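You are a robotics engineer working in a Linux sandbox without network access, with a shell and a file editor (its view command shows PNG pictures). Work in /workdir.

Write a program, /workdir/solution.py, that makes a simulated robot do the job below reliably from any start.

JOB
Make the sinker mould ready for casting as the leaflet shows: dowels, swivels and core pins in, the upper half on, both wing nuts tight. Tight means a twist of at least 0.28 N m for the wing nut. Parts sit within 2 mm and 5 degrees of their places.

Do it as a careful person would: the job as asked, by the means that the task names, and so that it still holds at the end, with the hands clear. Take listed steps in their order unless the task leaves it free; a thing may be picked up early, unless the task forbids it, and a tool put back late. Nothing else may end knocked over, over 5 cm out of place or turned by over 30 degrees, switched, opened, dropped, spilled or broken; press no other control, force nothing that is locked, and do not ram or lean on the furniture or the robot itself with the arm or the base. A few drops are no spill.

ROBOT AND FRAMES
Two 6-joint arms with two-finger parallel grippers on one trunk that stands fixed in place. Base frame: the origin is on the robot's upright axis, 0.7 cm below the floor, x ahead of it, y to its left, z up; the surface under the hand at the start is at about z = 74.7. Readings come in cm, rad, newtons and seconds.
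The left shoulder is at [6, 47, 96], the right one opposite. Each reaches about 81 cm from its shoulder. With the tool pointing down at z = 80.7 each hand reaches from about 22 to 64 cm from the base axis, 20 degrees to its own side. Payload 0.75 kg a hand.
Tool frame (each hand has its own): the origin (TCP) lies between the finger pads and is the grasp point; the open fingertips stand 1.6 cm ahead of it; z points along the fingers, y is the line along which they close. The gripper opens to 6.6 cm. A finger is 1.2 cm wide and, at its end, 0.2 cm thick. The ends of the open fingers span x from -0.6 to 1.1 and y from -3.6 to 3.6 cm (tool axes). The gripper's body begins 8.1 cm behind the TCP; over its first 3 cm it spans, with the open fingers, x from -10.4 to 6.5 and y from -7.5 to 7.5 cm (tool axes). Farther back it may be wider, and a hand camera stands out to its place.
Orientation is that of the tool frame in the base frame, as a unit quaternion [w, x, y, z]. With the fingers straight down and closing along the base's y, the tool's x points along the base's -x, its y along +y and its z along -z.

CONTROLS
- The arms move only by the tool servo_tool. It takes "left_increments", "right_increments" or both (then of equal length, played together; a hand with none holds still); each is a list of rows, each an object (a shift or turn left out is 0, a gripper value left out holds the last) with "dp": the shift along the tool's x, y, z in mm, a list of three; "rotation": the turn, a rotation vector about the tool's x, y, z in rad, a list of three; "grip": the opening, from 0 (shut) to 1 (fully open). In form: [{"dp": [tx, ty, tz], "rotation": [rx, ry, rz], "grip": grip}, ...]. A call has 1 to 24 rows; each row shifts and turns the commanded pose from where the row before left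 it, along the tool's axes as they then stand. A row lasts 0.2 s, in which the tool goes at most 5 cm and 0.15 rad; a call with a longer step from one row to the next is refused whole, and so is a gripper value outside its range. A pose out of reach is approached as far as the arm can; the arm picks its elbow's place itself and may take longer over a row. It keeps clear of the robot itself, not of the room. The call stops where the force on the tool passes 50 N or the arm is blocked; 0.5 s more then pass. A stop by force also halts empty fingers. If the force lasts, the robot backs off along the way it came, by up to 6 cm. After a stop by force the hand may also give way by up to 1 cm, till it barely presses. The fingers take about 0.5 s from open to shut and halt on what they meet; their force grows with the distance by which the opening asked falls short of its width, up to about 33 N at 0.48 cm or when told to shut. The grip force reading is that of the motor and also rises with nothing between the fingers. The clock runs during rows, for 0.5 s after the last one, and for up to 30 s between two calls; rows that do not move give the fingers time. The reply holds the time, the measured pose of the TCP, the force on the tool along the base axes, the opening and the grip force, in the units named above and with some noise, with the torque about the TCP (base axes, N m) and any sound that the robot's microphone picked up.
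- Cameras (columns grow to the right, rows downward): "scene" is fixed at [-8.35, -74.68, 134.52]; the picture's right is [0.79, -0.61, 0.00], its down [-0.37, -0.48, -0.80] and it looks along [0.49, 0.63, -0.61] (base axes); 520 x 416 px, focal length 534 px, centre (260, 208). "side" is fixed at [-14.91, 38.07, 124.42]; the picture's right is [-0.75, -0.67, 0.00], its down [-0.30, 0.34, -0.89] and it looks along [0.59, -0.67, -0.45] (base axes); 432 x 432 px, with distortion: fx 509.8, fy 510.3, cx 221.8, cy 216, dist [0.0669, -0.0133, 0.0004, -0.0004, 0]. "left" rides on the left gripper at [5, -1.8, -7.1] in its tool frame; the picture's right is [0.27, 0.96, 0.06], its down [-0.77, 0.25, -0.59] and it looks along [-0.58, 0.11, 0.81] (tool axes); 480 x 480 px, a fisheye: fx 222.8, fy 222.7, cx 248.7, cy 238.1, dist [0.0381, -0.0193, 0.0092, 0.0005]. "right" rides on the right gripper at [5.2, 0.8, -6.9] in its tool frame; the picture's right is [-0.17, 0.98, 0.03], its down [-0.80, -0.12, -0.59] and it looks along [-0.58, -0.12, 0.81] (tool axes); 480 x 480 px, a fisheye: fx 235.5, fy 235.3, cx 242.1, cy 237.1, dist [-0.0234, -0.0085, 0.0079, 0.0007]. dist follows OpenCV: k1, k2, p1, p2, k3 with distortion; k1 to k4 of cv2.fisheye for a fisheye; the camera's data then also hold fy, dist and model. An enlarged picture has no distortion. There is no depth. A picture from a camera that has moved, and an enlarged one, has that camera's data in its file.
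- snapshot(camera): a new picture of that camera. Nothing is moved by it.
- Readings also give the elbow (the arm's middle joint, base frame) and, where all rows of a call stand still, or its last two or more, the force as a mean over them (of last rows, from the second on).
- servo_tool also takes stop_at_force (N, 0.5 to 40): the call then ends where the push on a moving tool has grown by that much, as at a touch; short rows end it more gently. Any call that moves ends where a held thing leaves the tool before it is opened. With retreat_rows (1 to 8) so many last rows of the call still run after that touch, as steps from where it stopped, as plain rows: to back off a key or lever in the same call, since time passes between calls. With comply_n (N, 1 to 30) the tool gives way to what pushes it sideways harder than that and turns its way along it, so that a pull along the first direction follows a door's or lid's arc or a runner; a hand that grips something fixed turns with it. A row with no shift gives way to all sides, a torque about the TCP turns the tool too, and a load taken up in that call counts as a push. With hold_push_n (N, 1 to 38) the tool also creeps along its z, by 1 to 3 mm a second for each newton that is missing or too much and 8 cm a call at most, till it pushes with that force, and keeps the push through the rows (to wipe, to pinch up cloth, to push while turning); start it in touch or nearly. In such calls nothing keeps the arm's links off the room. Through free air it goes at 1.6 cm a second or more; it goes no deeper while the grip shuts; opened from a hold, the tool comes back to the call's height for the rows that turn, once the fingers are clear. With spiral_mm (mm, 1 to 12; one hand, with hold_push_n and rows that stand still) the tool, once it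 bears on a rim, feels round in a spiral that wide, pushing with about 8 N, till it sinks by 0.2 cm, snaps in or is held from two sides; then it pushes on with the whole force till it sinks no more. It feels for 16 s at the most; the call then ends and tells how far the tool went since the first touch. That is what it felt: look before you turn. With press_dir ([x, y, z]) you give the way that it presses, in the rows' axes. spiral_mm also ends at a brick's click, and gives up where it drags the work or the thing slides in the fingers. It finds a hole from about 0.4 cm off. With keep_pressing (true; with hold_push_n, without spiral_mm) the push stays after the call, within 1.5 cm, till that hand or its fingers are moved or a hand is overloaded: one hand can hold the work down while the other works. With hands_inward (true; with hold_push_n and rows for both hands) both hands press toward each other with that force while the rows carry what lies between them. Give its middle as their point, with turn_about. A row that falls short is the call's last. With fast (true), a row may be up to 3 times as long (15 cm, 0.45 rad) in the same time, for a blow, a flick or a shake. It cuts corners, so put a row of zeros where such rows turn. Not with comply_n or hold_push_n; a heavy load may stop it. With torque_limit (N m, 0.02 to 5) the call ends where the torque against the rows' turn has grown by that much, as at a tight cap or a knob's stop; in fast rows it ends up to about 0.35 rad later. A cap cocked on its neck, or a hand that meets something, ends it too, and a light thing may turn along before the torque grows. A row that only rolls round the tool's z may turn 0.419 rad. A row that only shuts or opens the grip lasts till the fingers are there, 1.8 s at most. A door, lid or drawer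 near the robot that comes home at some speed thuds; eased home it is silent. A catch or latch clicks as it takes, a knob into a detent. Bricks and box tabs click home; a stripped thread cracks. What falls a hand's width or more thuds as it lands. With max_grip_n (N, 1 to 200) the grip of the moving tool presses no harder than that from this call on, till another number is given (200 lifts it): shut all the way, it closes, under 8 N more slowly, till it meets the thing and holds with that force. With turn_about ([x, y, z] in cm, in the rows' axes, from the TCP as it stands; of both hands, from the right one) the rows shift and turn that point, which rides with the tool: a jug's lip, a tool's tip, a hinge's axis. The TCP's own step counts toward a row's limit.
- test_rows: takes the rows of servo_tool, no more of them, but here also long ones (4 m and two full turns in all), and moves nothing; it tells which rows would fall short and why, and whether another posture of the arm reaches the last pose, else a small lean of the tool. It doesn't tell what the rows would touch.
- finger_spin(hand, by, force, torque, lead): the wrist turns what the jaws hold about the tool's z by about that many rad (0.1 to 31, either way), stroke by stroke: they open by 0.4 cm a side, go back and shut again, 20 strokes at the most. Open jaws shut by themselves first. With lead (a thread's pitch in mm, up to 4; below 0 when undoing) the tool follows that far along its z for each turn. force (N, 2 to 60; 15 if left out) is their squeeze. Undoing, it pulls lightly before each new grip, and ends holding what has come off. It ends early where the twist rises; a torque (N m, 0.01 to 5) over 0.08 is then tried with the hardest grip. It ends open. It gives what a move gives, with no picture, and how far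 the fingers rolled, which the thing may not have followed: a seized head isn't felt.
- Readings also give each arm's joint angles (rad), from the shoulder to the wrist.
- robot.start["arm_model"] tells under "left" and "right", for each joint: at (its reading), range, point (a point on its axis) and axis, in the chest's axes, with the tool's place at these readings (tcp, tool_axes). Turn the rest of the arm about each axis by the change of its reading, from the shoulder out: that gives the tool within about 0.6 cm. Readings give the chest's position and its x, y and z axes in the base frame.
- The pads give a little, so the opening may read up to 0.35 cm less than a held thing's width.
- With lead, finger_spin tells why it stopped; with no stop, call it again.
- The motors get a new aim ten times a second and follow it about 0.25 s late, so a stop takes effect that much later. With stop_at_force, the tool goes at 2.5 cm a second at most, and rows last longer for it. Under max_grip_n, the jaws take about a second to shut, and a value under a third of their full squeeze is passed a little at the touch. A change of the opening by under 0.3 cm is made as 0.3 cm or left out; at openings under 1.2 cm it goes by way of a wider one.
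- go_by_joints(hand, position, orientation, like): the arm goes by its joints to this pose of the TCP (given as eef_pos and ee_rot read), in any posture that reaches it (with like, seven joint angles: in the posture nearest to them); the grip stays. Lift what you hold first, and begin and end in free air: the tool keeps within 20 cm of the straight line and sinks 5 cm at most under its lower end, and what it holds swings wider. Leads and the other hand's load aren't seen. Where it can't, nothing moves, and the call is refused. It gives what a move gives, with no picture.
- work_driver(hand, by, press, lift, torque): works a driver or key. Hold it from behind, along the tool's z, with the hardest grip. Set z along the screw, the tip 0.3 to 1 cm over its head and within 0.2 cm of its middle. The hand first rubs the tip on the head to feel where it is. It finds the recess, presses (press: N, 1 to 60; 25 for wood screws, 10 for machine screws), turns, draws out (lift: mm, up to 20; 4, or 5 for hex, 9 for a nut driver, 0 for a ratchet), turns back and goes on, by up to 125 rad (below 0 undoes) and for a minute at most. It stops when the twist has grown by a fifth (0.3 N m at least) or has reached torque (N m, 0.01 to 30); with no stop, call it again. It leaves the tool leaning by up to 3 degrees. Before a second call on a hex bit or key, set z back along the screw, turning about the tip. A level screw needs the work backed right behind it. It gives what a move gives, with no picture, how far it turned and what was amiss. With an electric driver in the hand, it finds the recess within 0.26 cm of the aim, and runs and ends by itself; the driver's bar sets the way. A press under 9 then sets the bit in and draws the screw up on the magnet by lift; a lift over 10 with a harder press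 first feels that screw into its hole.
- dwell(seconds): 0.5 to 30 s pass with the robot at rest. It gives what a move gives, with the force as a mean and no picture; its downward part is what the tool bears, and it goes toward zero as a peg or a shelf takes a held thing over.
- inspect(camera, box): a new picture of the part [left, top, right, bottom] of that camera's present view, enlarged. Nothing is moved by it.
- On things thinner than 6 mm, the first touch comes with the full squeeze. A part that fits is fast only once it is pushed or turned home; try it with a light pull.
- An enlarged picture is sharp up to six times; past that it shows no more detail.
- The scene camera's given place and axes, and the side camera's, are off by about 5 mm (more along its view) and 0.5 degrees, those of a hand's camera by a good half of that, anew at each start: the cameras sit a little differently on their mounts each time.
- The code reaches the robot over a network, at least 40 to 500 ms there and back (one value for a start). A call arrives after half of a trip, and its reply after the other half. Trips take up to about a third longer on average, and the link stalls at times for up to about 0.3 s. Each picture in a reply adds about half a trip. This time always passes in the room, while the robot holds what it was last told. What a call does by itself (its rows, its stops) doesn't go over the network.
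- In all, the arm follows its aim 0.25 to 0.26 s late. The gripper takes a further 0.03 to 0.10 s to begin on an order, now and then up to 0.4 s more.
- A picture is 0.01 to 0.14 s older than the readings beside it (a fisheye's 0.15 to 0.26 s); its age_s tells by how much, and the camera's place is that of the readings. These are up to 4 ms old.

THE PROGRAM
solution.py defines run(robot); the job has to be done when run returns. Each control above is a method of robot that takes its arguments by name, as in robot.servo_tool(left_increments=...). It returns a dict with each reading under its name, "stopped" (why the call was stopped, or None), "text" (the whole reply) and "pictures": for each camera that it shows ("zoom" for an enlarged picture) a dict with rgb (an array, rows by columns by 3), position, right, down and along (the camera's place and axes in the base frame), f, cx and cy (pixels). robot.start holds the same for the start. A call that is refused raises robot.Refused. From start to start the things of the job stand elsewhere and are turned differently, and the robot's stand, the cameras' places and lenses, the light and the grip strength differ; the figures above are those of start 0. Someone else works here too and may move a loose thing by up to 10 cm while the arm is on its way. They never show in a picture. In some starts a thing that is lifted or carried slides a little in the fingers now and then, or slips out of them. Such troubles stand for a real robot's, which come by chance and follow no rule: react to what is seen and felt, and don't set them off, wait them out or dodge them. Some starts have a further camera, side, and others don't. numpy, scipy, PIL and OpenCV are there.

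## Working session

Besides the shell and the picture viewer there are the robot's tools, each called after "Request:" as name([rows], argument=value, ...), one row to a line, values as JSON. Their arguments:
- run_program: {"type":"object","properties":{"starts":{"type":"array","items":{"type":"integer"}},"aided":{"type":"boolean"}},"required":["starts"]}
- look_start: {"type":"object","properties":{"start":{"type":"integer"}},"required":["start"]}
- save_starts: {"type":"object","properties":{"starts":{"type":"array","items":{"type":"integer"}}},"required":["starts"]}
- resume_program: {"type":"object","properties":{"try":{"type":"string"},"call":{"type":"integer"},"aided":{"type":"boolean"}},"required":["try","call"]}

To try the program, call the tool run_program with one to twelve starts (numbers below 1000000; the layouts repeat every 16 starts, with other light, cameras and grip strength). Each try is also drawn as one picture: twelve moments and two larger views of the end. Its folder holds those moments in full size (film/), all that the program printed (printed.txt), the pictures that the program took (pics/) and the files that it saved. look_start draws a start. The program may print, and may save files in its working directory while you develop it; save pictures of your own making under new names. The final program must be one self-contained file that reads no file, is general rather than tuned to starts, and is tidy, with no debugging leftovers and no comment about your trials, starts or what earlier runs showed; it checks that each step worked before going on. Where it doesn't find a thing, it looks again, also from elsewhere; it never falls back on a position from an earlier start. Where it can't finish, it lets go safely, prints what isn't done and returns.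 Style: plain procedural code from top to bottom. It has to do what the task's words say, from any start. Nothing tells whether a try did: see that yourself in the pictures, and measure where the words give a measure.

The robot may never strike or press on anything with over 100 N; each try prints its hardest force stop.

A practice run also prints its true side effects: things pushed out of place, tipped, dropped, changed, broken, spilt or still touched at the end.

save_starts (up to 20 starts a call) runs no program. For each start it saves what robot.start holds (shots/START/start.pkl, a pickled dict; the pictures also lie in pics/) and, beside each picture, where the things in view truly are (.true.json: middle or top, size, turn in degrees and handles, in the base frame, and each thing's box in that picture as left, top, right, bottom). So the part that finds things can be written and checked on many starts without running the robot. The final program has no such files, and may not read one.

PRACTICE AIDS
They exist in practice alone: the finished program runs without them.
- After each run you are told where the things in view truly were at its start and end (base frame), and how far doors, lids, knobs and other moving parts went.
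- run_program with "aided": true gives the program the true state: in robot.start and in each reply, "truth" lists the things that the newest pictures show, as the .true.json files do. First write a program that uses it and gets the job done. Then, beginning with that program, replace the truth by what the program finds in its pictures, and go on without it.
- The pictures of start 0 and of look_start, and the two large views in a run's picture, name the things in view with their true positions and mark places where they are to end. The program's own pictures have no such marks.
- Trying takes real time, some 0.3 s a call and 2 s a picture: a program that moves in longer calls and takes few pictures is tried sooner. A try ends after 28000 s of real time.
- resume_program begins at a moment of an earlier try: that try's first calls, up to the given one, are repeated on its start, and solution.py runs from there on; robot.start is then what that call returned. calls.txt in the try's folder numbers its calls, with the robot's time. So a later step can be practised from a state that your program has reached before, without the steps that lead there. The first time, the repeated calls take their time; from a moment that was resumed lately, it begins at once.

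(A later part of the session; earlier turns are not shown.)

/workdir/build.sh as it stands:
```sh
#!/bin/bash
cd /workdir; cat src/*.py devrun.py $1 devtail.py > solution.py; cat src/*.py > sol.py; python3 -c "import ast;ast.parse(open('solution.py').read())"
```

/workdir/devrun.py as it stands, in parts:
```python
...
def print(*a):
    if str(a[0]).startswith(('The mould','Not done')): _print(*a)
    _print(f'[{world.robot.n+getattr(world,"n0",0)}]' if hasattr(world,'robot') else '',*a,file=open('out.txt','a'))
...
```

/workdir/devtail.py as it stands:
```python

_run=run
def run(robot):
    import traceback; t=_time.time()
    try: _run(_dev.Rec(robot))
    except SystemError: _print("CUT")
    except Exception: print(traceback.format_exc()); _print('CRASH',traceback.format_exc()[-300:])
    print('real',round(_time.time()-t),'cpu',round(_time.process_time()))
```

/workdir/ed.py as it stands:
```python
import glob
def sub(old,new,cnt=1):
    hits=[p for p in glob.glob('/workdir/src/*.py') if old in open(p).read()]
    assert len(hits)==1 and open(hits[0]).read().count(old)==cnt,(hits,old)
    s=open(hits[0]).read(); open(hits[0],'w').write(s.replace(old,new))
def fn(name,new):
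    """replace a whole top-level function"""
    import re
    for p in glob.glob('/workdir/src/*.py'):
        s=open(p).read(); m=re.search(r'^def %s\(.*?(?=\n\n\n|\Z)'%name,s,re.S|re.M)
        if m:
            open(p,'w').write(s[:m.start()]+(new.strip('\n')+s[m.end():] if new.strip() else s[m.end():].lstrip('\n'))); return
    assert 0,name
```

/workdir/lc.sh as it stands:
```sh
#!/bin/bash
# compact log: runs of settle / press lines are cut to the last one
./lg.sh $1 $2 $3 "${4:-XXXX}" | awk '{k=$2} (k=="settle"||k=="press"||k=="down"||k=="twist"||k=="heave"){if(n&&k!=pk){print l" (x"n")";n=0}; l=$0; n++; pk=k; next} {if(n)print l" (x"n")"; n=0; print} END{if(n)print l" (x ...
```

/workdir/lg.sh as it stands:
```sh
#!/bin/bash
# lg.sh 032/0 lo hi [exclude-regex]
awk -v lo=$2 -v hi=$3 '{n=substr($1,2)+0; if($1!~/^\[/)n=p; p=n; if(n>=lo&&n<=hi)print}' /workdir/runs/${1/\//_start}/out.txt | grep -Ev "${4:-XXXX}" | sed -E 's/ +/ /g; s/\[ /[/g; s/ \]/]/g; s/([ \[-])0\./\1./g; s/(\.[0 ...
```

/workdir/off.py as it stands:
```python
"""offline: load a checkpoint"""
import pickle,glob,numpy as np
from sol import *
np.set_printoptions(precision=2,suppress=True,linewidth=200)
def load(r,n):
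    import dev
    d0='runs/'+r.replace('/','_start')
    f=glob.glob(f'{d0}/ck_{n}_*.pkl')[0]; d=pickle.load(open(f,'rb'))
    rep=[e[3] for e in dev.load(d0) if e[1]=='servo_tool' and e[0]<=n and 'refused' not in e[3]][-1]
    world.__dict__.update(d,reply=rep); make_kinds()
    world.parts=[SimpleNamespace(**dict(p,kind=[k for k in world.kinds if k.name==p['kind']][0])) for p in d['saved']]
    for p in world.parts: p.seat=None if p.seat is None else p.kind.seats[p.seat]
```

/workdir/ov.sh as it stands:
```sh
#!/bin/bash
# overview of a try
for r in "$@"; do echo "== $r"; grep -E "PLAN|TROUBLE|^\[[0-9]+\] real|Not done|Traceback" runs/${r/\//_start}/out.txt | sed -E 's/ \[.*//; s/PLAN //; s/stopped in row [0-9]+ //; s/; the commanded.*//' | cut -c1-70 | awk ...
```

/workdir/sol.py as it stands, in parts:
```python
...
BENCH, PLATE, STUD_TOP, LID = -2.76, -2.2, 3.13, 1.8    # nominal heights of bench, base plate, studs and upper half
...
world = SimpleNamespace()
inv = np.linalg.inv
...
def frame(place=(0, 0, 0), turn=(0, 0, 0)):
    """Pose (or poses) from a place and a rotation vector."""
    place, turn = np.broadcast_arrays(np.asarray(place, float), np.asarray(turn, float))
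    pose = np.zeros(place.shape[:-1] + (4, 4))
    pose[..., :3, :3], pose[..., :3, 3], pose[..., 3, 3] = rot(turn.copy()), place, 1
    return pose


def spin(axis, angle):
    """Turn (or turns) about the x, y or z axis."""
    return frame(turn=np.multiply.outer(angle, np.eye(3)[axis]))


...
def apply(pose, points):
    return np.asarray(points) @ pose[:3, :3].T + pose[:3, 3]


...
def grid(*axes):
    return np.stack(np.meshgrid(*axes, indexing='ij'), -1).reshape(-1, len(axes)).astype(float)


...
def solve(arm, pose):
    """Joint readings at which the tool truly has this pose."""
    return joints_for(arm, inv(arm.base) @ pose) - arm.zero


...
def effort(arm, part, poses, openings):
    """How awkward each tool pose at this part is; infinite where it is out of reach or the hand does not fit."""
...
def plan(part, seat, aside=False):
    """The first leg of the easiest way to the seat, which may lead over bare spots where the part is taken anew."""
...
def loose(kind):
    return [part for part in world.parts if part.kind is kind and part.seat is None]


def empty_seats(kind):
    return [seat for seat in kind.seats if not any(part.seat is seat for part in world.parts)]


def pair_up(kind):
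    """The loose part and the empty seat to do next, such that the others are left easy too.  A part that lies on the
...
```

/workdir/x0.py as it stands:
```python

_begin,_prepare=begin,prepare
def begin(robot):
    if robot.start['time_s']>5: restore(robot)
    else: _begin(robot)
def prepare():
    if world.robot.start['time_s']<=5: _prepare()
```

```bash
cd /workdir && cat > e1.py <<'EOF'
from ed import *
fn('stations','''
def stations(arm, part, poses, holds, openings, twist=0.):
    """For each hold, the effort and the tool pose of the easiest way to have the part at one of these poses, with
    room to turn it on by `twist`."""
    tools, later = (((np.array(poses)[:, None] @ spin(2, angle) @ part.kind.turns)[:, :, None] @ holds).reshape(-1, 4, 4)
                    for angle in (0, twist))
    openings = np.resize(openings, len(tools))
    costs = effort(arm, part, tools, openings)
    if twist:
        costs = np.maximum(costs, effort(arm, part, later, openings))
        costs[abs(solve(arm, later) - solve(arm, tools)).max(1) > 2.5] = np.inf
    best = costs.reshape(-1, len(holds)).argmin(0) * len(holds) + np.arange(len(holds))
    return costs[best], tools[best]
''')
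EOF
python3 e1.py; ./build.sh x0.py; python3 - <<'EOF'
from off import *
import time
for r,n,k in (('041/15',616,'nut'),('041/22',629,'nut'),('041/15',227,'swivel'),('041/15',347,'pin'),('041/15',120,'dowel'),('041/15',414,'lid')):
    load(r,n); t=time.time(); plan(*pair_up(getattr(world,k))); print(time.time()-t)
load('041/15',616); p=loose(world.nut)[0]
for i in range(0,72,5):
    p.pose=frame([15.7,-11.4,BENCH*world.size])@world.nut.fallen[i]; t=time.time(); leg=plan(p,empty_seats(world.nut)[0]); print('   ',i,(leg.end@inv(leg.hold))[2,2].round(2),round(time.time()-t))
EOF
```

```text
Traceback (most recent call last):
  File "<stdin>", line 4, in <module>
  File "/workdir/sol.py", line 1227, in plan
    spots = free_poses(part) or [part.pose]
            ~~~~~~~~~~^^^^^^
  File "/workdir/sol.py", line 1184, in free_poses
    kind, room, poses = part.kind, bare_bench(), []
                                   ~~~~~~~~~~^^
  File "/workdir/sol.py", line 1100, in bare_bench
    image, valid = top_view(look(close_in(centre, 30, 0), ring(centre, 16)), centre * UP, 240, .25)
                                 ~~~~~~~~^^^^^^^^^^^^^^^
  File "/workdir/sol.py", line 1058, in close_in
    return next((arm for arm in arms_for(point) if go_look(arm, point, distance, slanted)), None)
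  File "/workdir/sol.py", line 1058, in <genexpr>
    return next((arm for arm in arms_for(point) if go_look(arm, point, distance, slanted)), None)
                                                   ~~~~~~~^^^^^^^^^^^^^^^^^^^^^^^^^^^^^^^
  File "/workdir/sol.py", line 741, in go_look
    travel(arm, joints[np.argmin(costs + .15 * norm(joints - joints_now(arm), axis=1))], 4)
    ~~~~~~^^^^^^^^^^^^^^^^^^^^^^^^^^^^^^^^^^^^^^^^^^^^^^^^^^^^^^^^^^^^^^^^^^^^^^^^^^^^^^^^^
  File "/workdir/sol.py", line 710, in travel
    follow(arm, best[1][1:], rest=rest)
    ~~~~~~^^^^^^^^^^^^^^^^^^^^^^^^^^^^^
  File "/workdir/sol.py", line 239, in follow
    stopped = play(arm, np.r_[aims, aims[[-1] * rest]], **options)
  File "/workdir/sol.py", line 214, in play
    world.reply = world.robot.servo_tool(**{arm.hand + '_increments': rows}, **options)
                  ^^^^^^^^^^^
AttributeError: 'types.SimpleNamespace' object has no attribute 'robot'
```

```bash
cd /workdir && cat >> off.py <<'EOF'
import sol
def _bare():
    P=grid(np.arange(-240, 241), np.arange(-240, 241)).reshape(481, 481, 2) * .25
    b=(abs(P-[4,-15])<[32,16]).all(2)&(apply(inv(world.base),np.dstack([P,0*P[...,:1]]))[...,0]>22)
    return cv2.distanceTransform(b.astype(np.uint8), cv2.DIST_L2, 3) * .25
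sol.bare_bench=_bare
EOF
python3 - <<'EOF'
from off import *
import time
for r,n,k in (('041/15',616,'nut'),('041/22',629,'nut'),('041/15',227,'swivel'),('041/15',347,'pin'),('041/15',120,'dowel'),('041/15',414,'lid')):
    load(r,n); t=time.time(); plan(*pair_up(getattr(world,k))); print(time.time()-t)
load('041/15',616); p=loose(world.nut)[0]
for i in range(0,72,8):
    p.pose=frame([15.7,-11.4,BENCH*world.size])@world.nut.fallen[i]; t=time.time(); leg=plan(p,empty_seats(world.nut)[0]); print('   ',i,(leg.end@inv(leg.hold))[2,2].round(2),round(time.time()-t))
EOF
```

```text
PLAN wing nut right 5.25 relay 0.35 [ 0.63  1.05  0.98  0.82  0.95 -1.65] [ 0.93  0.81  1.51  1.05  0.71 -1.89] [  3.7 -14.2]
28.791534185409546
PLAN wing nut right 0.62 final 1.71 [ 0.61  0.81  1.6   0.6   1.29 -2.51] [ 0.59  0.99  0.97  0.75  0.73 -1.13] [-8.4 -0. ]
3.2731659412384033
PLAN swivel left 0.01 final 0.89 [ 0.74  0.45  2.07  0.14  0.69 -2.12] [ 0.88  0.88  1.1  -0.1   1.1   0.74] [ 0.  -1.7]
1.0695092678070068
PLAN core pin right 0.25 final 1.43 [ 0.61  0.61  1.77 -0.33  0.78 -1.54] [ 1.04  0.97  0.97 -0.21  1.05 -1.92] [ 3.1 -5. ]
5.38556694984436
PLAN dowel left 0.0 final 0.8 [ 0.93  0.83  1.24 -0.03  1.1  -0.29] [ 0.7   0.89  1.04 -0.02  1.22  0.53] [-7.4  2.2]
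1.227062463760376
PLAN upper half left 0.05 final 5.71 [ 0.43  0.64  1.68  0.06  0.63 -0.25] [ 0.77  0.9   1.05  0.17  1.09 -1.05] [0.1 0. ]
0.3822484016418457
PLAN wing nut right 9.31 relay 3.84 [ 1.09  0.63  1.7  -0.25  0.79  1.35] [ 1.06  0.86  1.24  0.12  0.96 -1.02] [  5.7 -13. ]
    0 -0.16 27
PLAN wing nut right 5.13 relay 3.84 [0.96 0.53 1.95 0.14 0.44 2.66] [ 1.08  0.92  1.43 -0.69  1.58  2.51] [25.8 -5.9]
    8 0.88 27
PLAN wing nut right 5.01 relay 3.84 [0.84 0.71 1.57 0.29 0.96 1.09] [ 1.08  0.92  1.43 -0.69  1.58  2.51] [25.8 -5.9]
    16 0.88 27
PLAN wing nut right 5.01 relay 3.84 [ 0.98  0.89  1.2  -0.    1.33  0.02] [ 1.08  0.92  1.43 -0.69  1.58  2.51] [25.8 -5.9]
    24 0.88 28
PLAN wing nut right 9.31 relay 3.84 [ 1.09  0.71  1.55 -0.21  0.97  2.  ] [ 1.06  0.86  1.24  0.12  0.96 -1.02] [  5.7 -13. ]
    32 -0.16 27
PLAN wing nut right 9.41 relay 3.84 [ 1.05  0.58  1.81 -0.17  0.64  0.56] [ 1.04  0.71  1.55 -0.17  1.01 -0.87] [ 16.4 -11.2]
    40 -0.16 26
PLAN wing nut right 5.17 relay 3.84 [ 0.66  0.66  1.95  1.28  0.79 -2.44] [0.53 0.87 1.41 0.43 1.51 0.44] [26.  -5.2]
    48 0.88 27
PLAN wing nut right 9.4 relay 3.84 [0.92 0.77 1.43 0.09 1.08 0.61] [ 1.11  0.92  1.12  0.03  0.97 -0.39] [  2.9 -13.7]
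    56 -0.16 28
PLAN wing nut left 5.15 relay 3.84 [ 1.02  0.83  1.55  1.39  0.39 -1.81] [0.6  0.57 2.1  1.43 0.69 0.72] [ -7.1 -13.7]
    64 0.88 27
```

Request:
resume_program(try="041_start15", call=726, aided=true)

```text
start 15: the program ran to its end; ended at 2045 s after 240 calls; force stops 0; side effects: none; picture: runs/043_start15/film.png
truly, at the start (base frame, cm): upper mould half middle [49.6, 26.1, 75.4], turned -35.0 degrees; black dowel pin middle [29.9, 5.4, 76.0], turned 163.0 degrees; black dowel pin middle [37.1, 5.4, 76.0], turned 0.0 degrees; brass swivel middle [38.5, 16.6, 74.9], turned -128.0 degrees; brass swivel middle [29.0, -7.8, 74.9], turned -156.0 degrees; brass swivel middle [30.4, 22.2, 74.9], turned -66.0 degrees; red core pin middle [45.9, -28.3, 75.2], turned -138.0 degrees; red core pin middle [34.6, -9.3, 75.2], turned 7.0 degrees; wing nut middle [47.9, -2.1, 75.5], turned 60.0 degrees; wing nut middle [53.4, 12.5, 75.5], turned -87.0 degrees; dowel block middle [43.5, -16.2, 75.2], turned -151.0 degrees; red hook tin middle [25.7, -43.1, 75.3], turned -66.0 degrees; blue jig pack middle [37.3, -49.4, 75.4], turned -51.0 degrees; leaflet middle [70.2, 5.0, 87.7], turned -94.0 degrees
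truly, at the end (base frame, cm): upper mould half middle [44.5, 4.8, 78.2], turned -100.0 degrees; black dowel pin middle [45.2, -2.9, 77.4], turned 125.0 degrees; brass swivel middle [43.7, 10.9, 77.3], turned -100.0 degrees; brass swivel middle [41.6, -0.7, 77.3], turned 80.0 degrees; brass swivel middle [42.7, 5.1, 77.3], turned 80.0 degrees; red core pin middle [42.1, 2.2, 77.3], turned -100.0 degrees; red core pin middle [43.4, 8.0, 77.3], turned -100.0 degrees; wing nut middle [43.1, -3.8, 80.2], turned -18.0 degrees; wing nut middle [46.0, 13.3, 80.2], turned -150.0 degrees; blue jig pack middle [37.3, -49.4, 75.4], turned -51.0 degrees; red hook tin middle [25.7, -43.1, 75.3], turned -66.0 degrees; white postal box inner wall middle [29.1, -60.9, 74.6], turned to -0.0 degrees (shut 90.0, open 0.0); white postal box wall top middle [28.6, -64.0, 74.6], turned to -0.0 degrees (shut 90.0, open 0.0); silver thumb nut middle [47.3, 63.1, 75.4], turned -60.0 degrees; silver thumb nut middle [52.9, 60.5, 75.4], turned -109.0 degrees; white postal box front wall middle [28.0, -67.2, 74.6], turned to -0.0 degrees (shut 90.0, open 0.0)
truly, parts that move: white postal box inner wall turns from 90 (shut) to 0 (open) degrees: -0 at the start, -0 to -0 on the way, -0 at the end; white postal box wall top turns from 90 (shut) to 0 (open) degrees: -0 at the start, -0 to -0 on the way, -0 at the end; white postal box front wall turns from 90 (shut) to 0 (open) degrees: -0 at the start, -0 to -0 on the way, -0 at the end; white postal box left front ear turns from 90 (shut) to 0 (open) degrees: -0 at the start, -0 to -0 on the way, -0 at the end; white postal box right front ear turns from 90 (shut) to 0 (open) degrees: -0 at the start, -0 to -0 on the way, -0 at the end
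The mould is ready for casting.
```

```bash
cd /workdir && ./lc.sh 043/15 726 900 "convey|mould|settle|rolled|twist" | cut -c1-170 | head -40
```

```text
[726] restored /workdir/runs/042_start15/ck_726_win.pkl .0
[728] candidate wing nut .76
[730] seen wing nut [15.753 -11.442 -1.734] [-.014 -.044 . -.008 .005 .017] .76
[739] PLAN wing nut right 5.16 relay 3.84 [.62 .88 1.51 .89 1.27 -2.46] [.55 .8 1.48 .39 1.41 .46] [26. -5.2]
[742] seen wing nut [15.725 -11.523 -1.735] [-.028 -.081 -.001 .001 -.003 .001] .82
[744] seen wing nut [15.724 -11.543 -1.738] [-.001 -.02 -.003 -.001 -.002 .] .84
[756] gripped 3.74 3.84 [-.06 -.132 -.132] [-.025 .04 .109 -.013 .013 -.021]
[758] held [-.026 .026 . .001 .01 -.017] .93 .93 3.72 w [.015 -.027 .02] (T [31.2 -9.4 77.5] -129.0 117)
[761] held [-.013 .026 -.005 -.003 .006 .001] .98 .98 3.72 w [-.026 .014 -.004] (T [33.8 -19.7 78.9] 80.0 29)
[767] candidate wing nut .88
[769] seen wing nut [25.8 -5.188 -2.815] [.05 -.059 .001 .006 -. .003] .72
[769] PLAN wing nut right .04 final 1.68 [.69 .48 2.02 .27 .53 -1.12] [.83 .81 1.13 .1 1.05 -.71] [8.6 .]
[771] seen wing nut [25.791 -5.19 -2.815] [-.01 -.002 -. .002 -. -.026] .77
[773] seen wing nut [25.78 -5.199 -2.815] [-.011 -.009 . -.004 -.001 .027] .8
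[778] gripped 1.56 1.68 [-.017 .056 .029] [-.019 -.038 -.026 -. -.005 -.]
[780] held [.061 -.02 .045 -.007 -.008 .002] .89 .89 1.56 w [.049 .024 -.056] (T [35.1 -19.7 78.4] 85.0 0)
[782] held [-.02 .034 .014 .002 .008 .] .88 .88 1.56 w [-.022 -.034 -.011] (T [43.3 -4.0 83.5] 80.0 1)
[792] press 7 [.024 .041 .092] 2.771 [1.1 -.1 13.5] (x2)
[793] rub [.039 .075 -.018 -.005 -.002 .013] 2.752 [-1.7 -2.8 2.9]
[798] nut [.032 -.082 2.682] 67 .88
[805] nut [.01 -.041 2.596] 23 .84
[811] nut [-.021 -.061 2.535] 23 .86
[819] nut [-.004 -.063 2.475] 25 .84
[827] nut [-.001 -.028 2.393] 26 .79
[835] nut [.024 -.059 2.304] 25 .81
[842] nut [-.002 -.08 2.298] 24 .78
[853] nut [.015 -.038 2.196] 26 .83
[860] nut [-.004 -.051 2.157] 19 .78
[867] nut [-.007 -.031 2.112] 22 .87
[874] nut [-.051 -.079 2.079] 19 .76
[881] nut [-.046 -.064 2.013] 23 .76
[888] nut [-.024 -.082 1.909] 18 .82
[899] nut [.014 -.051 1.808] 24 .81
```

Request:
run_program(starts=[36,38,40,42,43,44,45,46,47,35,49,53], aided=true)

```text
start 36: the program ran to its end; ended at 1523 s after 736 calls; force stops 0; side effects: none; picture: runs/044_start36/film.png
truly, at the start (base frame, cm): upper mould half middle [42.2, 12.6, 75.6], turned 2.0 degrees; black dowel pin middle [28.5, 4.1, 76.2], turned 68.0 degrees; black dowel pin middle [48.0, -12.4, 76.8], turned 20.0 degrees; brass swivel middle [57.3, -9.1, 75.2], turned -16.0 degrees; brass swivel middle [36.8, -25.2, 75.2], turned -114.0 degrees; brass swivel middle [49.1, -31.2, 75.2], turned -14.0 degrees; red core pin middle [31.3, -2.0, 75.4], turned 27.0 degrees; red core pin middle [37.1, -15.6, 75.4], turned 164.0 degrees; wing nut middle [42.9, 0.3, 75.7], turned -80.0 degrees; wing nut middle [43.9, -8.9, 75.7], turned 122.0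 degrees; dowel block middle [54.3, -25.6, 75.4], turned -30.0 degrees
truly, at the end (base frame, cm): upper mould half middle [51.0, -7.3, 78.5], turned -87.0 degrees; black dowel pin middle [52.5, 0.2, 77.7], turned -132.0 degrees; black dowel pin middle [53.3, -14.5, 77.7], turned 48.0 degrees; brass swivel middle [48.9, -1.5, 77.5], turned -87.0 degrees; brass swivel middle [49.4, -13.3, 77.5], turned 93.0 degrees; brass swivel middle [49.1, -7.4, 77.5], turned -87.0 degrees; red core pin middle [49.4, -10.3, 77.5], turned -87.0 degrees; red core pin middle [49.0, -4.5, 77.5], turned -87.0 degrees; wing nut middle [50.5, 1.3, 80.4], turned 156.0 degrees; wing nut middle [51.5, -15.8, 80.4], turned -8.0 degrees; silver thumb nut middle [42.2, 48.4, 75.7], turned -49.0 degrees; silver thumb nut middle [47.3, 50.5, 75.7], turned -123.0 degrees; red hook tin middle [40.6, -59.8, 75.6], turned -140.0 degrees; blue jig pack middle [50.4, -58.1, 75.6], turned -57.0 degrees; washer rest middle [53.9, 61.9, 75.4], turned -140.0 degrees; dowel block middle [54.3, -25.6, 75.4], turned -30.0 degrees
truly, parts that move: white postal box inner wall turns from 90 (shut) to 0 (open) degrees: -0 at the start, -0 to -0 on the way, -0 at the end; white postal box wall top turns from 90 (shut) to 0 (open) degrees: -0 at the start, -0 to -0 on the way, -0 at the end; white postal box right front ear turns from 90 (shut) to 0 (open) degrees: -0 at the start, -0 to -0 on the way, -0 at the end
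The mould is ready for casting.

start 38: the program ran to its end; ended at 1609 s after 809 calls; force stops 1, the hardest at 52 N; side effects: none; picture: runs/044_start38/film.png
truly, at the start (base frame, cm): upper mould half middle [46.8, 10.3, 74.2], turned -11.0 degrees; black dowel pin middle [41.9, -12.9, 74.8], turned -3.0 degrees; black dowel pin middle [60.3, -28.9, 74.8], turned 151.0 degrees; brass swivel middle [58.2, -22.2, 73.7], turned 140.0 degrees; brass swivel middle [28.4, -21.2, 73.7], turned -73.0 degrees; brass swivel middle [61.2, -35.7, 73.7], turned -136.0 degrees; red core pin middle [44.7, -7.7, 74.0], turned -115.0 degrees; red core pin middle [38.0, -19.0, 74.0], turned -131.0 degrees; wing nut middle [31.0, -5.4, 74.3], turned -104.0 degrees; wing nut middle [30.3, -16.6, 74.3], turned 163.0 degrees; dowel block middle [51.5, -30.9, 74.0], turned -53.0 degrees
truly, at the end (base frame, cm): upper mould half middle [53.8, -10.7, 77.1], turned -104.0 degrees; black dowel pin middle [53.8, -18.5, 76.3], turned 11.0 degrees; black dowel pin middle [57.5, -3.9, 76.3], turned 121.0 degrees; brass swivel middle [51.8, -10.2, 76.2], turned 76.0 degrees; brass swivel middle [50.3, -16.0, 76.2], turned 76.0 degrees; brass swivel middle [53.3, -4.4, 76.2], turned -104.0 degrees; red core pin middle [51.2, -13.1, 76.2], turned -105.0 degrees; red core pin middle [52.7, -7.3, 76.2], turned -104.0 degrees; wing nut middle [51.6, -19.2, 79.1], turned 65.0 degrees; wing nut middle [55.9, -2.2, 79.1], turned -52.0 degrees; red hook tin middle [25.2, -57.6, 74.1], turned -57.0 degrees; blue jig pack middle [34.7, -69.1, 74.1], turned 21.0 degrees; dowel block middle [51.5, -30.9, 74.0], turned -53.0 degrees; silver thumb nut middle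 [60.3, 45.6, 74.3], turned -154.0 degrees; silver thumb nut middle [67.2, 44.4, 74.3], turned -99.0 degrees; white postal box right front ear middle [26.3, -81.1, 73.4], turned to -0.0 degrees (shut 90.0, open 0.0)
truly, parts that move: white postal box right front ear turns from 90 (shut) to 0 (open) degrees: -0 at the start, -0 to -0 on the way, -0 at the end
The mould is ready for casting.

start 40: the program ran to its end; ended at 1772 s after 797 calls; force stops 1, the hardest at 53 N; side effects: none; picture: runs/044_start40/film.png
truly, at the start (base frame, cm): upper mould half middle [57.2, 22.7, 74.1], turned -10.0 degrees; black dowel pin middle [41.2, 2.8, 74.7], turned -54.0 degrees; black dowel pin middle [39.8, -5.0, 74.7], turned -135.0 degrees; brass swivel middle [61.2, 4.2, 73.7], turned 158.0 degrees; brass swivel middle [39.4, 10.8, 73.7], turned 14.0 degrees; brass swivel middle [39.8, -8.1, 73.7], turned 73.0 degrees; red core pin middle [31.5, -20.1, 73.9], turned 144.0 degrees; red core pin middle [44.0, -23.0, 73.9], turned -157.0 degrees; wing nut middle [48.6, -14.8, 74.2], turned 76.0 degrees; wing nut middle [42.9, -15.9, 74.2], turned 55.0 degrees; dowel block middle [54.1, -18.5, 74.8], turned -94.0 degrees
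truly, at the end (base frame, cm): upper mould half middle [53.0, 0.3, 76.8], turned -95.0 degrees; black dowel pin middle [55.4, 7.1, 76.1], turned -45.0 degrees; black dowel pin middle [54.3, -6.8, 76.1], turned -175.0 degrees; brass swivel middle [51.2, 0.5, 75.9], turned 85.0 degrees; brass swivel middle [51.5, 6.0, 75.9], turned 86.0 degrees; brass swivel middle [50.7, -5.1, 75.9], turned 86.0 degrees; red core pin middle [51.6, 3.2, 75.9], turned -95.0 degrees; red core pin middle [51.1, -2.3, 75.9], turned -94.0 degrees; wing nut middle [53.6, 8.4, 78.6], turned 179.0 degrees; wing nut middle [52.4, -7.8, 78.6], turned -107.0 degrees; red hook tin middle [31.7, -52.7, 74.1], turned -96.0 degrees; silver thumb nut middle [50.9, 59.4, 74.2], turned -84.0 degrees; blue jig pack middle [54.0, -54.3, 74.1], turned 21.0 degrees; white postal box right front ear middle [40.4, -66.5, 73.4], turned to -0.0 degrees (shut 90.0, open 0.0); silver thumb nut middle [56.1, 56.6, 74.2], turned -143.0 degrees; white postal box inner wall middle [53.7, -66.3, 73.4], turned to -0.0 degrees (shut 90.0, open 0.0)
truly, parts that move: white postal box right front ear turns from 90 (shut) to 0 (open) degrees: -0 at the start, -0 to -0 on the way, -0 at the end; white postal box inner wall turns from 90 (shut) to 0 (open) degrees: -0 at the start, -0 to -0 on the way, -0 at the end; white postal box wall top turns from 90 (shut) to 0 (open) degrees: -0 at the start, -0 to -0 on the way, -0 at the end; white postal box right side turns from 90 (shut) to 0 (open) degrees: -0 at the start, -0 to -0 on the way, -0 at the end
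The mould is ready for casting.

start 42: the program ran to its end; ended at 1620 s after 778 calls; force stops 0; side effects: none; picture: runs/044_start42/film.png
truly, at the start (base frame, cm): upper mould half middle [48.8, 24.9, 73.9], turned 74.0 degrees; black dowel pin middle [25.8, -15.2, 74.4], turned 16.0 degrees; black dowel pin middle [47.3, 8.7, 75.0], turned 169.0 degrees; brass swivel middle [56.6, 8.4, 73.4], turned 124.0 degrees; brass swivel middle [43.4, 8.3, 73.4], turned -163.0 degrees; brass swivel middle [38.3, 0.6, 73.4], turned -95.0 degrees; red core pin middle [37.4, -25.6, 73.7], turned 156.0 degrees; red core pin middle [30.9, 8.4, 73.7], turned 20.0 degrees; wing nut middle [39.6, -10.0, 74.0], turned 44.0 degrees; wing nut middle [39.3, 14.2, 74.0], turned -21.0 degrees; dowel block middle [49.9, -17.4, 73.7], turned -78.0 degrees; red hook tin middle [29.4, -44.5, 73.9], turned -154.0 degrees; leaflet middle [71.4, -9.5, 86.3], turned -90.0 degrees
truly, at the end (base frame, cm): upper mould half middle [50.3, 2.0, 76.5], turned -99.0 degrees; black dowel pin middle [51.0, -4.9, 75.7], turned -143.0 degrees; black dowel pin middle [53.0, 8.4, 75.7], turned 108.0 degrees; brass swivel middle [47.8, -3.0, 75.6], turned -98.0 degrees; brass swivel middle [49.3, 7.6, 75.6], turned -99.0 degrees; brass swivel middle [48.5, 2.3, 75.6], turned -98.0 degrees; red core pin middle [48.3, -0.4, 75.6], turned -99.0 degrees; red core pin middle [49.0, 4.9, 75.6], turned -98.0 degrees; wing nut middle [49.1, -5.7, 78.2], turned 122.0 degrees; wing nut middle [51.4, 9.8, 78.2], turned 5.0 degrees; red hook tin middle [29.4, -44.5, 73.9], turned -154.0 degrees; blue jig pack middle [37.9, -57.2, 73.9], turned 8.0 degrees; white postal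 box inner wall middle [36.4, -64.0, 73.2], turned to -0.0 degrees (shut 90.0, open 0.0); white postal box wall top middle [36.0, -67.1, 73.2], turned to -0.0 degrees (shut 90.0, open 0.0); silver thumb nut middle [53.2, 58.6, 74.0], turned -97.0 degrees; white postal box front wall middle [35.5, -70.3, 73.2], turned to -0.0 degrees (shut 90.0, open 0.0)
truly, parts that move: white postal box inner wall turns from 90 (shut) to 0 (open) degrees: -0 at the start, -0 to -0 on the way, -0 at the end; white postal box wall top turns from 90 (shut) to 0 (open) degrees: -0 at the start, -0 to -0 on the way, -0 at the end; white postal box front wall turns from 90 (shut) to 0 (open) degrees: -0 at the start, -0 to -0 on the way, -0 at the end; white postal box right front ear turns from 90 (shut) to 0 (open) degrees: -0 at the start, -0 to -0 on the way, -0 at the end
The mould is ready for casting.

start 43: the program ran to its end; ended at 1448 s after 706 calls; force stops 0; side effects: none; picture: runs/044_start43/film.png
truly, at the start (base frame, cm): upper mould half middle [39.0, 36.6, 74.9], turned 149.0 degrees; black dowel pin middle [34.3, 16.3, 76.1], turned -10.0 degrees; black dowel pin middle [33.0, -0.2, 75.5], turned -73.0 degrees; brass swivel middle [26.0, -2.7, 74.4], turned -12.0 degrees; brass swivel middle [39.1, -4.1, 74.4], turned 127.0 degrees; brass swivel middle [24.9, 34.7, 74.4], turned 135.0 degrees; red core pin middle [47.9, -18.7, 74.7], turned 167.0 degrees; red core pin middle [38.4, -22.6, 74.7], turned 121.0 degrees; wing nut middle [30.0, 23.6, 75.0], turned 137.0 degrees; wing nut middle [46.0, 11.5, 75.0], turned 82.0 degrees; dowel block middle [47.2, -3.3, 74.7], turned -56.0 degrees; red hook tin middle [35.8, -35.2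, 74.7], turned -50.0 degrees; leaflet middle [64.1, 8.1, 87.2], turned -77.0 degrees
truly, at the end (base frame, cm): upper mould half middle [40.0, 15.1, 77.8], turned -81.0 degrees; black dowel pin middle [40.7, 23.0, 77.0], turned -6.0 degrees; black dowel pin middle [43.1, 7.9, 77.0], turned 25.0 degrees; brass swivel middle [37.0, 20.8, 76.8], turned 99.0 degrees; brass swivel middle [37.9, 14.8, 76.8], turned 99.0 degrees; brass swivel middle [38.9, 8.8, 76.8], turned -81.0 degrees; red core pin middle [37.7, 17.8, 76.8], turned -81.0 degrees; red core pin middle [38.6, 11.8, 76.8], turned -81.0 degrees; wing nut middle [38.5, 24.0, 79.8], turned 96.0 degrees; wing nut middle [41.3, 6.4, 79.8], turned -89.0 degrees; red hook tin middle [35.8, -35.2, 74.7], turned -50.0 degrees; blue jig pack middle [46.9, -44.7, 74.8], turned -17.0 degrees; white postal box inner wall middle [43.0, -58.1, 74.1], turned to -0.0 degrees (shut 90.0, open 0.0); white postal box wall top middle [44.4, -60.9, 74.1], turned to -0.0 degrees (shut 90.0, open 0.0); white postal box front wall middle [45.8, -63.8, 74.1], turned to -0.0 degrees (shut 90.0, open 0.0); white postal box right front ear middle [35.6, -69.3, 74.1], turned to -0.0 degrees (shut 90.0, open 0.0)
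truly, parts that move: white postal box inner wall turns from 90 (shut) to 0 (open) degrees: -0 at the start, -0 to -0 on the way, -0 at the end; white postal box wall top turns from 90 (shut) to 0 (open) degrees: -0 at the start, -0 to -0 on the way, -0 at the end; white postal box front wall turns from 90 (shut) to 0 (open) degrees: -0 at the start, -0 to -0 on the way, -0 at the end; white postal box right front ear turns from 90 (shut) to 0 (open) degrees: -0 at the start, -0 to -0 on the way, -0 at the end; white postal box left front ear turns from 90 (shut) to 0 (open) degrees: -0 at the start, -0 to -0 on the way, -0 at the end
The mould is ready for casting.

start 44: the program ran to its end; ended at 1403 s after 633 calls; force stops 1, the hardest at 52 N; side effects: none; picture: runs/044_start44/film.png
truly, at the start (base frame, cm): upper mould half middle [50.4, 19.2, 74.2], turned -13.0 degrees; black dowel pin middle [51.3, -32.6, 74.8], turned 49.0 degrees; black dowel pin middle [30.8, -10.8, 74.8], turned 111.0 degrees; brass swivel middle [59.7, -12.7, 73.8], turned -158.0 degrees; brass swivel middle [60.6, -18.8, 73.8], turned -73.0 degrees; brass swivel middle [59.1, -7.0, 73.8], turned -17.0 degrees; red core pin middle [45.3, -18.1, 74.0], turned -17.0 degrees; red core pin middle [33.9, -30.4, 74.0], turned 67.0 degrees; wing nut middle [43.6, 12.6, 74.3], turned 73.0 degrees; wing nut middle [61.2, 2.0, 74.3], turned -91.0 degrees; dowel block middle [53.1, -24.3, 74.0], turned -51.0 degrees
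truly, at the end (base frame, cm): 
truly, parts that move: white postal box right front ear turns from 90 (shut) to 0 (open) degrees: -0 at the start, -0 to -0 on the way, -0 at the end; white postal box inner wall turns from 90 (shut) to 0 (open) degrees: -0 at the start, -0 to -0 on the way, -0 at the end; white postal box wall top turns from 90 (shut) to 0 (open) degrees: -0 at the start, -0 to -0 on the way, -0 at the end; white postal box front wall turns from 90 (shut) to 0 (open) degrees: -0 at the start, -0 to -0 on the way, -0 at the end
Not done: not every upper half is in place

start 45: the program ran to its end; ended at 1599 s after 780 calls; force stops 0; side effects: none; picture: runs/044_start45/film.png
truly, at the start (base frame, cm): upper mould half middle [24.0, 4.9, 74.8], turned 55.0 degrees; black dowel pin middle [31.6, 2.2, 75.4], turned -99.0 degrees; black dowel pin middle [33.8, -11.7, 75.4], turned 43.0 degrees; brass swivel middle [39.5, -16.7, 74.3], turned -137.0 degrees; brass swivel middle [50.9, 0.0, 74.3], turned 169.0 degrees; brass swivel middle [39.9, -24.0, 74.3], turned -103.0 degrees; red core pin middle [32.2, -32.8, 74.6], turned 21.0 degrees; red core pin middle [25.6, -5.9, 74.6], turned -80.0 degrees; wing nut middle [46.0, 7.9, 74.9], turned -133.0 degrees; wing nut middle [35.7, -18.1, 74.9], turned 93.0 degrees; dowel block middle [47.0, -16.2, 74.6], turned -39.0 degrees; leaflet middle [67.9, 7.0, 87.2], turned -88.0 degrees
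truly, at the end (base frame, cm): upper mould half middle [40.5, 2.0, 77.5], turned -80.0 degrees; black dowel pin middle [41.1, 9.2, 76.7], turned -35.0 degrees; black dowel pin middle [43.5, -4.6, 76.7], turned -35.0 degrees; brass swivel middle [39.5, -3.8, 76.6], turned -80.0 degrees; brass swivel middle [37.7, 7.1, 76.6], turned 100.0 degrees; brass swivel middle [38.7, 1.7, 76.6], turned 100.0 degrees; red core pin middle [39.4, -1.0, 76.6], turned -80.0 degrees; red core pin middle [38.3, 4.4, 76.6], turned -80.0 degrees; wing nut middle [39.1, 10.0, 79.3], turned 63.0 degrees; wing nut middle [41.9, -6.1, 79.3], turned 83.0 degrees; red hook tin middle [35.4, -49.9, 74.8], turned -87.0 degrees; silver thumb nut middle [29.8, 57.0, 74.9], turned -67.0 degrees; blue jig pack middle [48.0, -49.8, 74.7], turned 46.0 degrees; silver thumb nut middle [23.7, 57.5, 74.9], turned -21.0 degrees; white postal box inner wall middle [49.3, -69.4, 74.1], turned to 0.0 degrees (shut 90.0, open 0.0); washer rest middle [29.9, 74.5, 74.6], turned -80.0 degrees
truly, parts that move: white postal box inner wall turns from 90 (shut) to 0 (open) degrees: 0 at the start, 0 to 0 on the way, 0 at the end; white postal box right front ear turns from 90 (shut) to 0 (open) degrees: -0 at the start, -0 to -0 on the way, -0 at the end; white postal box wall top turns from 90 (shut) to 0 (open) degrees: -0 at the start, -0 to -0 on the way, -0 at the end; white postal box front wall turns from 90 (shut) to 0 (open) degrees: -0 at the start, -0 to -0 on the way, -0 at the end
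The mould is ready for casting.

start 46: the program ran to its end; ended at 1796 s after 847 calls; force stops 2, the hardest at 52 N; side effects: none; picture: runs/044_start46/film.png
truly, at the start (base frame, cm): upper mould half middle [55.8, 24.6, 74.0], turned -100.0 degrees; black dowel pin middle [38.6, -30.4, 74.6], turned -115.0 degrees; black dowel pin middle [50.8, -14.1, 74.6], turned -166.0 degrees; brass swivel middle [39.2, 8.1, 73.5], turned 98.0 degrees; brass swivel middle [36.8, -16.3, 73.5], turned -76.0 degrees; brass swivel middle [31.8, -2.4, 73.5], turned 165.0 degrees; red core pin middle [44.1, -27.8, 73.8], turned 73.0 degrees; red core pin middle [56.9, 1.7, 73.8], turned -172.0 degrees; wing nut middle [40.1, -2.5, 74.1], turned 138.0 degrees; wing nut middle [44.2, -15.9, 74.1], turned 43.0 degrees; dowel block middle [54.6, -19.4, 73.8], turned 132.0 degrees; red hook tin middle [34.0, -56.6, 73.8], turned -79.0 degrees
truly, at the end (base frame, cm): upper mould half middle [51.2, -0.7, 77.0], turned -91.0 degrees; black dowel pin middle [53.1, -8.5, 76.1], turned -165.0 degrees; black dowel pin middle [53.3, 7.2, 76.2], turned 164.0 degrees; brass swivel middle [49.2, -0.6, 76.0], turned -91.0 degrees; brass swivel middle [49.2, 5.6, 76.0], turned 90.0 degrees; brass swivel middle [49.0, -6.9, 76.0], turned 90.0 degrees; red core pin middle [49.2, -3.8, 76.0], turned -90.0 degrees; red core pin middle [49.2, 2.5, 76.0], turned -91.0 degrees; wing nut middle [51.3, 8.5, 79.0], turned 77.0 degrees; wing nut middle [51.1, -9.8, 79.0], turned -14.0 degrees; red hook tin middle [34.0, -56.6, 73.8], turned -79.0 degrees; silver thumb nut middle [43.9, 56.0, 74.0], turned -78.0 degrees; blue jig pack middle [47.8, -58.3, 73.9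], turned -54.0 degrees; silver thumb nut middle [51.5, 55.1, 74.0], turned -76.0 degrees; white postal box inner wall middle [38.2, -68.4, 73.2], turned to -0.0 degrees (shut 90.0, open 0.0); white postal box wall top middle [38.6, -71.6, 73.2], turned to -0.0 degrees (shut 90.0, open 0.0)
truly, parts that move: white postal box inner wall turns from 90 (shut) to 0 (open) degrees: -0 at the start, -0 to -0 on the way, -0 at the end; white postal box wall top turns from 90 (shut) to 0 (open) degrees: -0 at the start, -0 to -0 on the way, -0 at the end; white postal box front wall turns from 90 (shut) to 0 (open) degrees: -0 at the start, -0 to -0 on the way, -0 at the end; white postal box right front ear turns from 90 (shut) to 0 (open) degrees: -0 at the start, -0 to -0 on the way, -0 at the end; white postal box left front ear turns from 90 (shut) to 0 (open) degrees: -0 at the start, -0 to -0 on the way, -0 at the end
The mould is ready for casting.

start 47: the program ran to its end; ended at 1646 s after 766 calls; force stops 0; side effects: none; picture: runs/044_start47/film.png
truly, at the start (base frame, cm): upper mould half middle [49.6, 26.1, 75.4], turned -35.0 degrees; black dowel pin middle [29.9, 5.4, 76.0], turned 163.0 degrees; black dowel pin middle [37.1, 5.4, 76.0], turned 0.0 degrees; brass swivel middle [38.4, 16.6, 74.9], turned -128.0 degrees; brass swivel middle [29.0, -7.8, 74.9], turned -156.0 degrees; brass swivel middle [30.4, 22.2, 74.9], turned -66.0 degrees; red core pin middle [45.9, -28.3, 75.2], turned -138.0 degrees; red core pin middle [34.6, -9.3, 75.2], turned 7.0 degrees; wing nut middle [47.9, -2.1, 75.5], turned 60.0 degrees; wing nut middle [53.4, 12.5, 75.5], turned -87.0 degrees; dowel block middle [43.5, -16.2,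 75.2], turned -151.0 degrees; red hook tin middle [25.7, -43.1, 75.3], turned -66.0 degrees; blue jig pack middle [37.3, -49.4, 75.4], turned -51.0 degrees; leaflet middle [70.2, 5.0, 87.7], turned -94.0 degrees
truly, at the end (base frame, cm): upper mould half middle [44.5, 4.8, 78.2], turned -100.0 degrees; black dowel pin middle [45.2, -2.9, 77.4], turned 125.0 degrees; black dowel pin middle [47.8, 11.8, 77.4], turned 63.0 degrees; brass swivel middle [43.6, 10.9, 77.3], turned -100.0 degrees; brass swivel middle [41.8, -0.8, 77.3], turned 80.0 degrees; brass swivel middle [42.7, 5.1, 77.3], turned -100.0 degrees; red core pin middle [42.2, 2.1, 77.3], turned -100.0 degrees; red core pin middle [43.3, 8.0, 77.3], turned -99.0 degrees; wing nut middle [43.1, -3.8, 80.2], turned 8.0 degrees; wing nut middle [46.0, 13.3, 80.2], turned -154.0 degrees; blue jig pack middle [37.3, -49.4, 75.4], turned -51.0 degrees; red hook tin middle [25.7, -43.1, 75.3], turned -66.0 degrees; white postal box inner wall middle [29.1, -60.9, 74.6], turned to -0.0 degrees (shut 90.0, open 0.0); white postal box wall top middle [28.6, -64.0, 74.6], turned to -0.0 degrees (shut 90.0, open 0.0); silver thumb nut middle [47.3, 63.1, 75.4], turned -60.0 degrees; silver thumb nut middle [52.9, 60.5, 75.4], turned -109.0 degrees
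truly, parts that move: white postal box inner wall turns from 90 (shut) to 0 (open) degrees: -0 at the start, -0 to -0 on the way, -0 at the end; white postal box wall top turns from 90 (shut) to 0 (open) degrees: -0 at the start, -0 to -0 on the way, -0 at the end; white postal box front wall turns from 90 (shut) to 0 (open) degrees: -0 at the start, -0 to -0 on the way, -0 at the end; white postal box left front ear turns from 90 (shut) to 0 (open) degrees: -0 at the start, -0 to -0 on the way, -0 at the end
The mould is ready for casting.

start 35: the program ran to its end; ended at 2030 s after 960 calls; force stops 1, the hardest at 51 N; side effects: none; picture: runs/044_start35/film.png
truly, at the start (base frame, cm): upper mould half middle [52.2, 28.9, 74.5], turned 14.0 degrees; black dowel pin middle [54.2, -8.2, 75.6], turned -140.0 degrees; black dowel pin middle [44.9, 7.4, 75.1], turned -118.0 degrees; brass swivel middle [46.0, 14.1, 74.0], turned 4.0 degrees; brass swivel middle [37.8, 19.4, 74.0], turned -158.0 degrees; brass swivel middle [59.4, 16.4, 74.0], turned 116.0 degrees; red core pin middle [46.0, -17.4, 74.3], turned 97.0 degrees; red core pin middle [67.1, -31.4, 74.3], turned -178.0 degrees; wing nut middle [40.9, -4.4, 74.6], turned 148.0 degrees; wing nut middle [42.4, -10.8, 74.6], turned 57.0 degrees
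truly, at the end (base frame, cm): upper mould half middle [56.8, 2.0, 77.2], turned -96.0 degrees; black dowel pin middle [57.8, -5.3, 76.4], turned 159.0 degrees; black dowel pin middle [59.4, 8.9, 76.4], turned -172.0 degrees; brass swivel middle [55.5, 7.8, 76.3], turned 84.0 degrees; brass swivel middle [54.9, 2.2, 76.3], turned 84.0 degrees; brass swivel middle [54.2, -3.5, 76.3], turned -96.0 degrees; red core pin middle [54.6, -0.6, 76.3], turned -97.0 degrees; red core pin middle [55.4, 5.0, 76.3], turned -96.0 degrees; wing nut middle [57.7, 10.3, 79.1], turned 75.0 degrees; wing nut middle [55.8, -6.3, 79.1], turned -37.0 degrees; red hook tin middle [35.1, -54.5, 74.4], turned -110.0 degrees; blue jig pack middle [50.0, -48.6, 74.4], turned -51.0 degrees; white postal box inner wall middle [45.2, -64.5, 73.7], turned to -0.0 degrees (shut 90.0, open 0.0); white postal box right front ear middle [33.0, -69.9, 73.7], turned to -0.0 degrees (shut 90.0, open 0.0); white postal box wall top middle [44.9, -67.6, 73.7], turned to -0.0 degrees (shut 90.0, open 0.0); silver thumb nut middle [58.2, 60.0, 74.5], turned -135.0 degrees
truly, parts that move: white postal box inner wall turns from 90 (shut) to 0 (open) degrees: -0 at the start, -0 to -0 on the way, -0 at the end; white postal box wall top turns from 90 (shut) to 0 (open) degrees: -0 at the start, -0 to -0 on the way, -0 at the end; white postal box right front ear turns from 90 (shut) to 0 (open) degrees: -0 at the start, -0 to -0 on the way, -0 at the end; white postal box front wall turns from 90 (shut) to 0 (open) degrees: -0 at the start, -0 to -0 on the way, -0 at the end
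The mould is ready for casting.

start 49: the program ran to its end; ended at 1501 s after 716 calls; force stops 1, the hardest at 52 N; side effects: none; picture: runs/044_start49/film.png
truly, at the start (base frame, cm): upper mould half middle [46.9, 29.6, 75.5], turned -49.0 degrees; black dowel pin middle [37.5, -16.1, 76.0], turned -177.0 degrees; black dowel pin middle [29.5, 25.8, 76.0], turned -149.0 degrees; brass swivel middle [32.1, 15.1, 75.0], turned -137.0 degrees; brass swivel middle [34.5, 8.6, 75.0], turned 48.0 degrees; brass swivel middle [52.8, 9.9, 75.0], turned -31.0 degrees; red core pin middle [32.1, -15.1, 75.3], turned 118.0 degrees; red core pin middle [51.7, -22.4, 75.3], turned -15.0 degrees; wing nut middle [42.8, -25.5, 75.6], turned 86.0 degrees; wing nut middle [31.8, -8.7, 75.6], turned -87.0 degrees; dowel block middle [48.2, -13.0, 75.3], turned -70.0 degrees; leaflet middle [67.2, 0.4, 87.8], turned -92.0 degrees; blue jig pack middle [41.8, -42.8, 75.4], turned -36.0 degrees
truly, at the end (base frame, cm): upper mould half middle [43.8, 6.8, 78.2], turned -90.0 degrees; black dowel pin middle [45.7, -0.3, 77.4], turned 96.0 degrees; black dowel pin middle [45.6, 13.9, 77.4], turned 106.0 degrees; brass swivel middle [42.0, 12.4, 77.3], turned 90.0 degrees; brass swivel middle [42.1, 6.8, 77.3], turned 90.0 degrees; brass swivel middle [42.0, 1.1, 77.3], turned -90.0 degrees; red core pin middle [42.0, 4.0, 77.3], turned -90.0 degrees; red core pin middle [42.1, 9.6, 77.3], turned -90.0 degrees; wing nut middle [43.8, -1.5, 80.1], turned 45.0 degrees; wing nut middle [43.8, 15.1, 80.1], turned -142.0 degrees; blue jig pack middle [41.8, -42.8, 75.4], turned -36.0 degrees; red hook tin middle [28.4, -53.6, 75.4], turned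 -67.0 degrees; silver thumb nut middle [36.9, 64.6, 75.5], turned -116.0 degrees; silver thumb nut middle [43.2, 62.9, 75.5], turned -52.0 degrees; white postal box inner wall middle [44.9, -64.5, 74.7], turned to -0.0 degrees (shut 90.0, open 0.0); white postal box right front ear middle [32.4, -69.5, 74.7], turned to -0.0 degrees (shut 90.0, open 0.0)
truly, parts that move: white postal box inner wall turns from 90 (shut) to 0 (open) degrees: -0 at the start, -0 to -0 on the way, -0 at the end; white postal box right front ear turns from 90 (shut) to 0 (open) degrees: -0 at the start, -0 to -0 on the way, -0 at the end; white postal box wall top turns from 90 (shut) to 0 (open) degrees: -0 at the start, -0 to -0 on the way, -0 at the end; white postal box front wall turns from 90 (shut) to 0 (open) degrees: -0 at the start, -0 to -0 on the way, -0 at the end
The mould is ready for casting.

start 53: the program ran to its end; ended at 1854 s after 841 calls; force stops 0; side effects: none; picture: runs/044_start53/film.png
truly, at the start (base frame, cm): upper mould half middle [43.0, 20.7, 75.5], turned 6.0 degrees; black dowel pin middle [38.8, -2.2, 76.1], turned 74.0 degrees; black dowel pin middle [45.6, -11.8, 76.1], turned 77.0 degrees; brass swivel middle [57.2, 6.7, 75.1], turned 128.0 degrees; brass swivel middle [29.7, 13.6, 75.1], turned 80.0 degrees; brass swivel middle [27.3, -0.1, 75.1], turned -55.0 degrees; red core pin middle [36.6, -31.1, 75.3], turned -159.0 degrees; red core pin middle [35.7, -11.1, 75.3], turned 135.0 degrees; wing nut middle [31.2, 3.8, 75.6], turned -134.0 degrees; wing nut middle [52.2, 13.8, 75.6], turned 131.0 degrees; dowel block middle [52.5, -17.9, 75.3], turned -76.0 degrees
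truly, at the end (base frame, cm): upper mould half middle [48.9, 1.9, 78.2], turned -87.0 degrees; black dowel pin middle [50.2, 8.9, 77.4], turned 106.0 degrees; black dowel pin middle [51.1, -4.9, 77.4], turned 121.0 degrees; brass swivel middle [46.6, 7.3, 77.3], turned 95.0 degrees; brass swivel middle [47.0, 1.8, 77.3], turned -86.0 degrees; brass swivel middle [47.4, -3.8, 77.3], turned 94.0 degrees; red core pin middle [47.0, 4.5, 77.3], turned -86.0 degrees; red core pin middle [47.3, -1.0, 77.3], turned -86.0 degrees; wing nut middle [49.3, -6.2, 80.0], turned -116.0 degrees; wing nut middle [48.3, 10.0, 80.0], turned 121.0 degrees; silver thumb nut middle [38.6, 59.6, 75.6], turned -67.0 degrees; red hook tin middle [41.6, -59.3, 75.6], turned -93.0 degrees; silver thumb nut middle [46.0, 58.6, 75.6], turned -131.0 degrees; blue jig pack middle [57.5, -50.0, 75.5], turned 59.0 degrees; white postal box inner wall middle [49.2, -65.5, 74.8], turned to -0.0 degrees (shut 90.0, open 0.0); white postal box wall top middle [49.4, -68.7, 74.8], turned to -0.0 degrees (shut 90.0, open 0.0)
truly, parts that move: white postal box inner wall turns from 90 (shut) to 0 (open) degrees: -0 at the start, -0 to -0 on the way, -0 at the end; white postal box wall top turns from 90 (shut) to 0 (open) degrees: -0 at the start, -0 to -0 on the way, -0 at the end; white postal box right front ear turns from 90 (shut) to 0 (open) degrees: -0 at the start, -0 to -0 on the way, -0 at the end; white postal box front wall turns from 90 (shut) to 0 (open) degrees: -0 at the start, -0 to -0 on the way, -0 at the end
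The mould is ready for casting.
```

```bash
cd /workdir; cp -r src bak/src_044; W=1500 ./ov.sh 044/44; grep -h TROUBLE runs/044_start{36,38,40,42,43,45,46,47,35,49,53}/out.txt | cut -c1-90; for s in 36 38 40 42 43 45 46 47 35 49 53; do echo -n "$s: "; grep PLAN runs/044_start$s/out.txt | awk '{printf "%s%s ",substr($3,1,1),($0~/relay/)?"*":""}'; echo; done
```

```text
== 044/44
[121] dowel right 0.09 final 0.77 | [182] dowel left 0.44 final 0.77 | [234] swivel right 0.1 final 0.86 | [272] swivel right 0.78 final 4.35 | [310] swivel right 2.89 relay 0.86 | [334] swivel left 0.32 final 0.86 | [367] core pin right 0.11 final 1.39 | [397] core pin right 0.57 final 1.39 | [456] wing nut left 6.23 relay 0.34 | [459] TROUBLE the wing nut is not where it was | [494] upper half left 2.43 relay 5.55 | [543] upper half right 0.85 final 5.55 | [608] TROUBLE the upper half is not down | (x13) [632] Not done: not every upper half is in place | [633] real 1402 cpu 126 | 
[655] TROUBLE the wing nut is not where it was
[495] TROUBLE stopped in row 7 (left hand): the held thing left the tool; the commanded po
36: d d s s s c c u* u w w 
38: d d s s s s c c u* u w w 
40: d d s s s c c u* u w w* w 
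42: d d s s s* s c c u w w 
43: d d s s s c c* c u w w 
45: d d s s s s c c u* u w w w 
46: d d s s s s* s c c* c u w w 
47: d d s s s s c c u w w* w 
35: d d s s s* s c c* c u* u* u* u w w 
49: d d s s s c c u w w 
53: d d s s s s s s c c u u w w 
```

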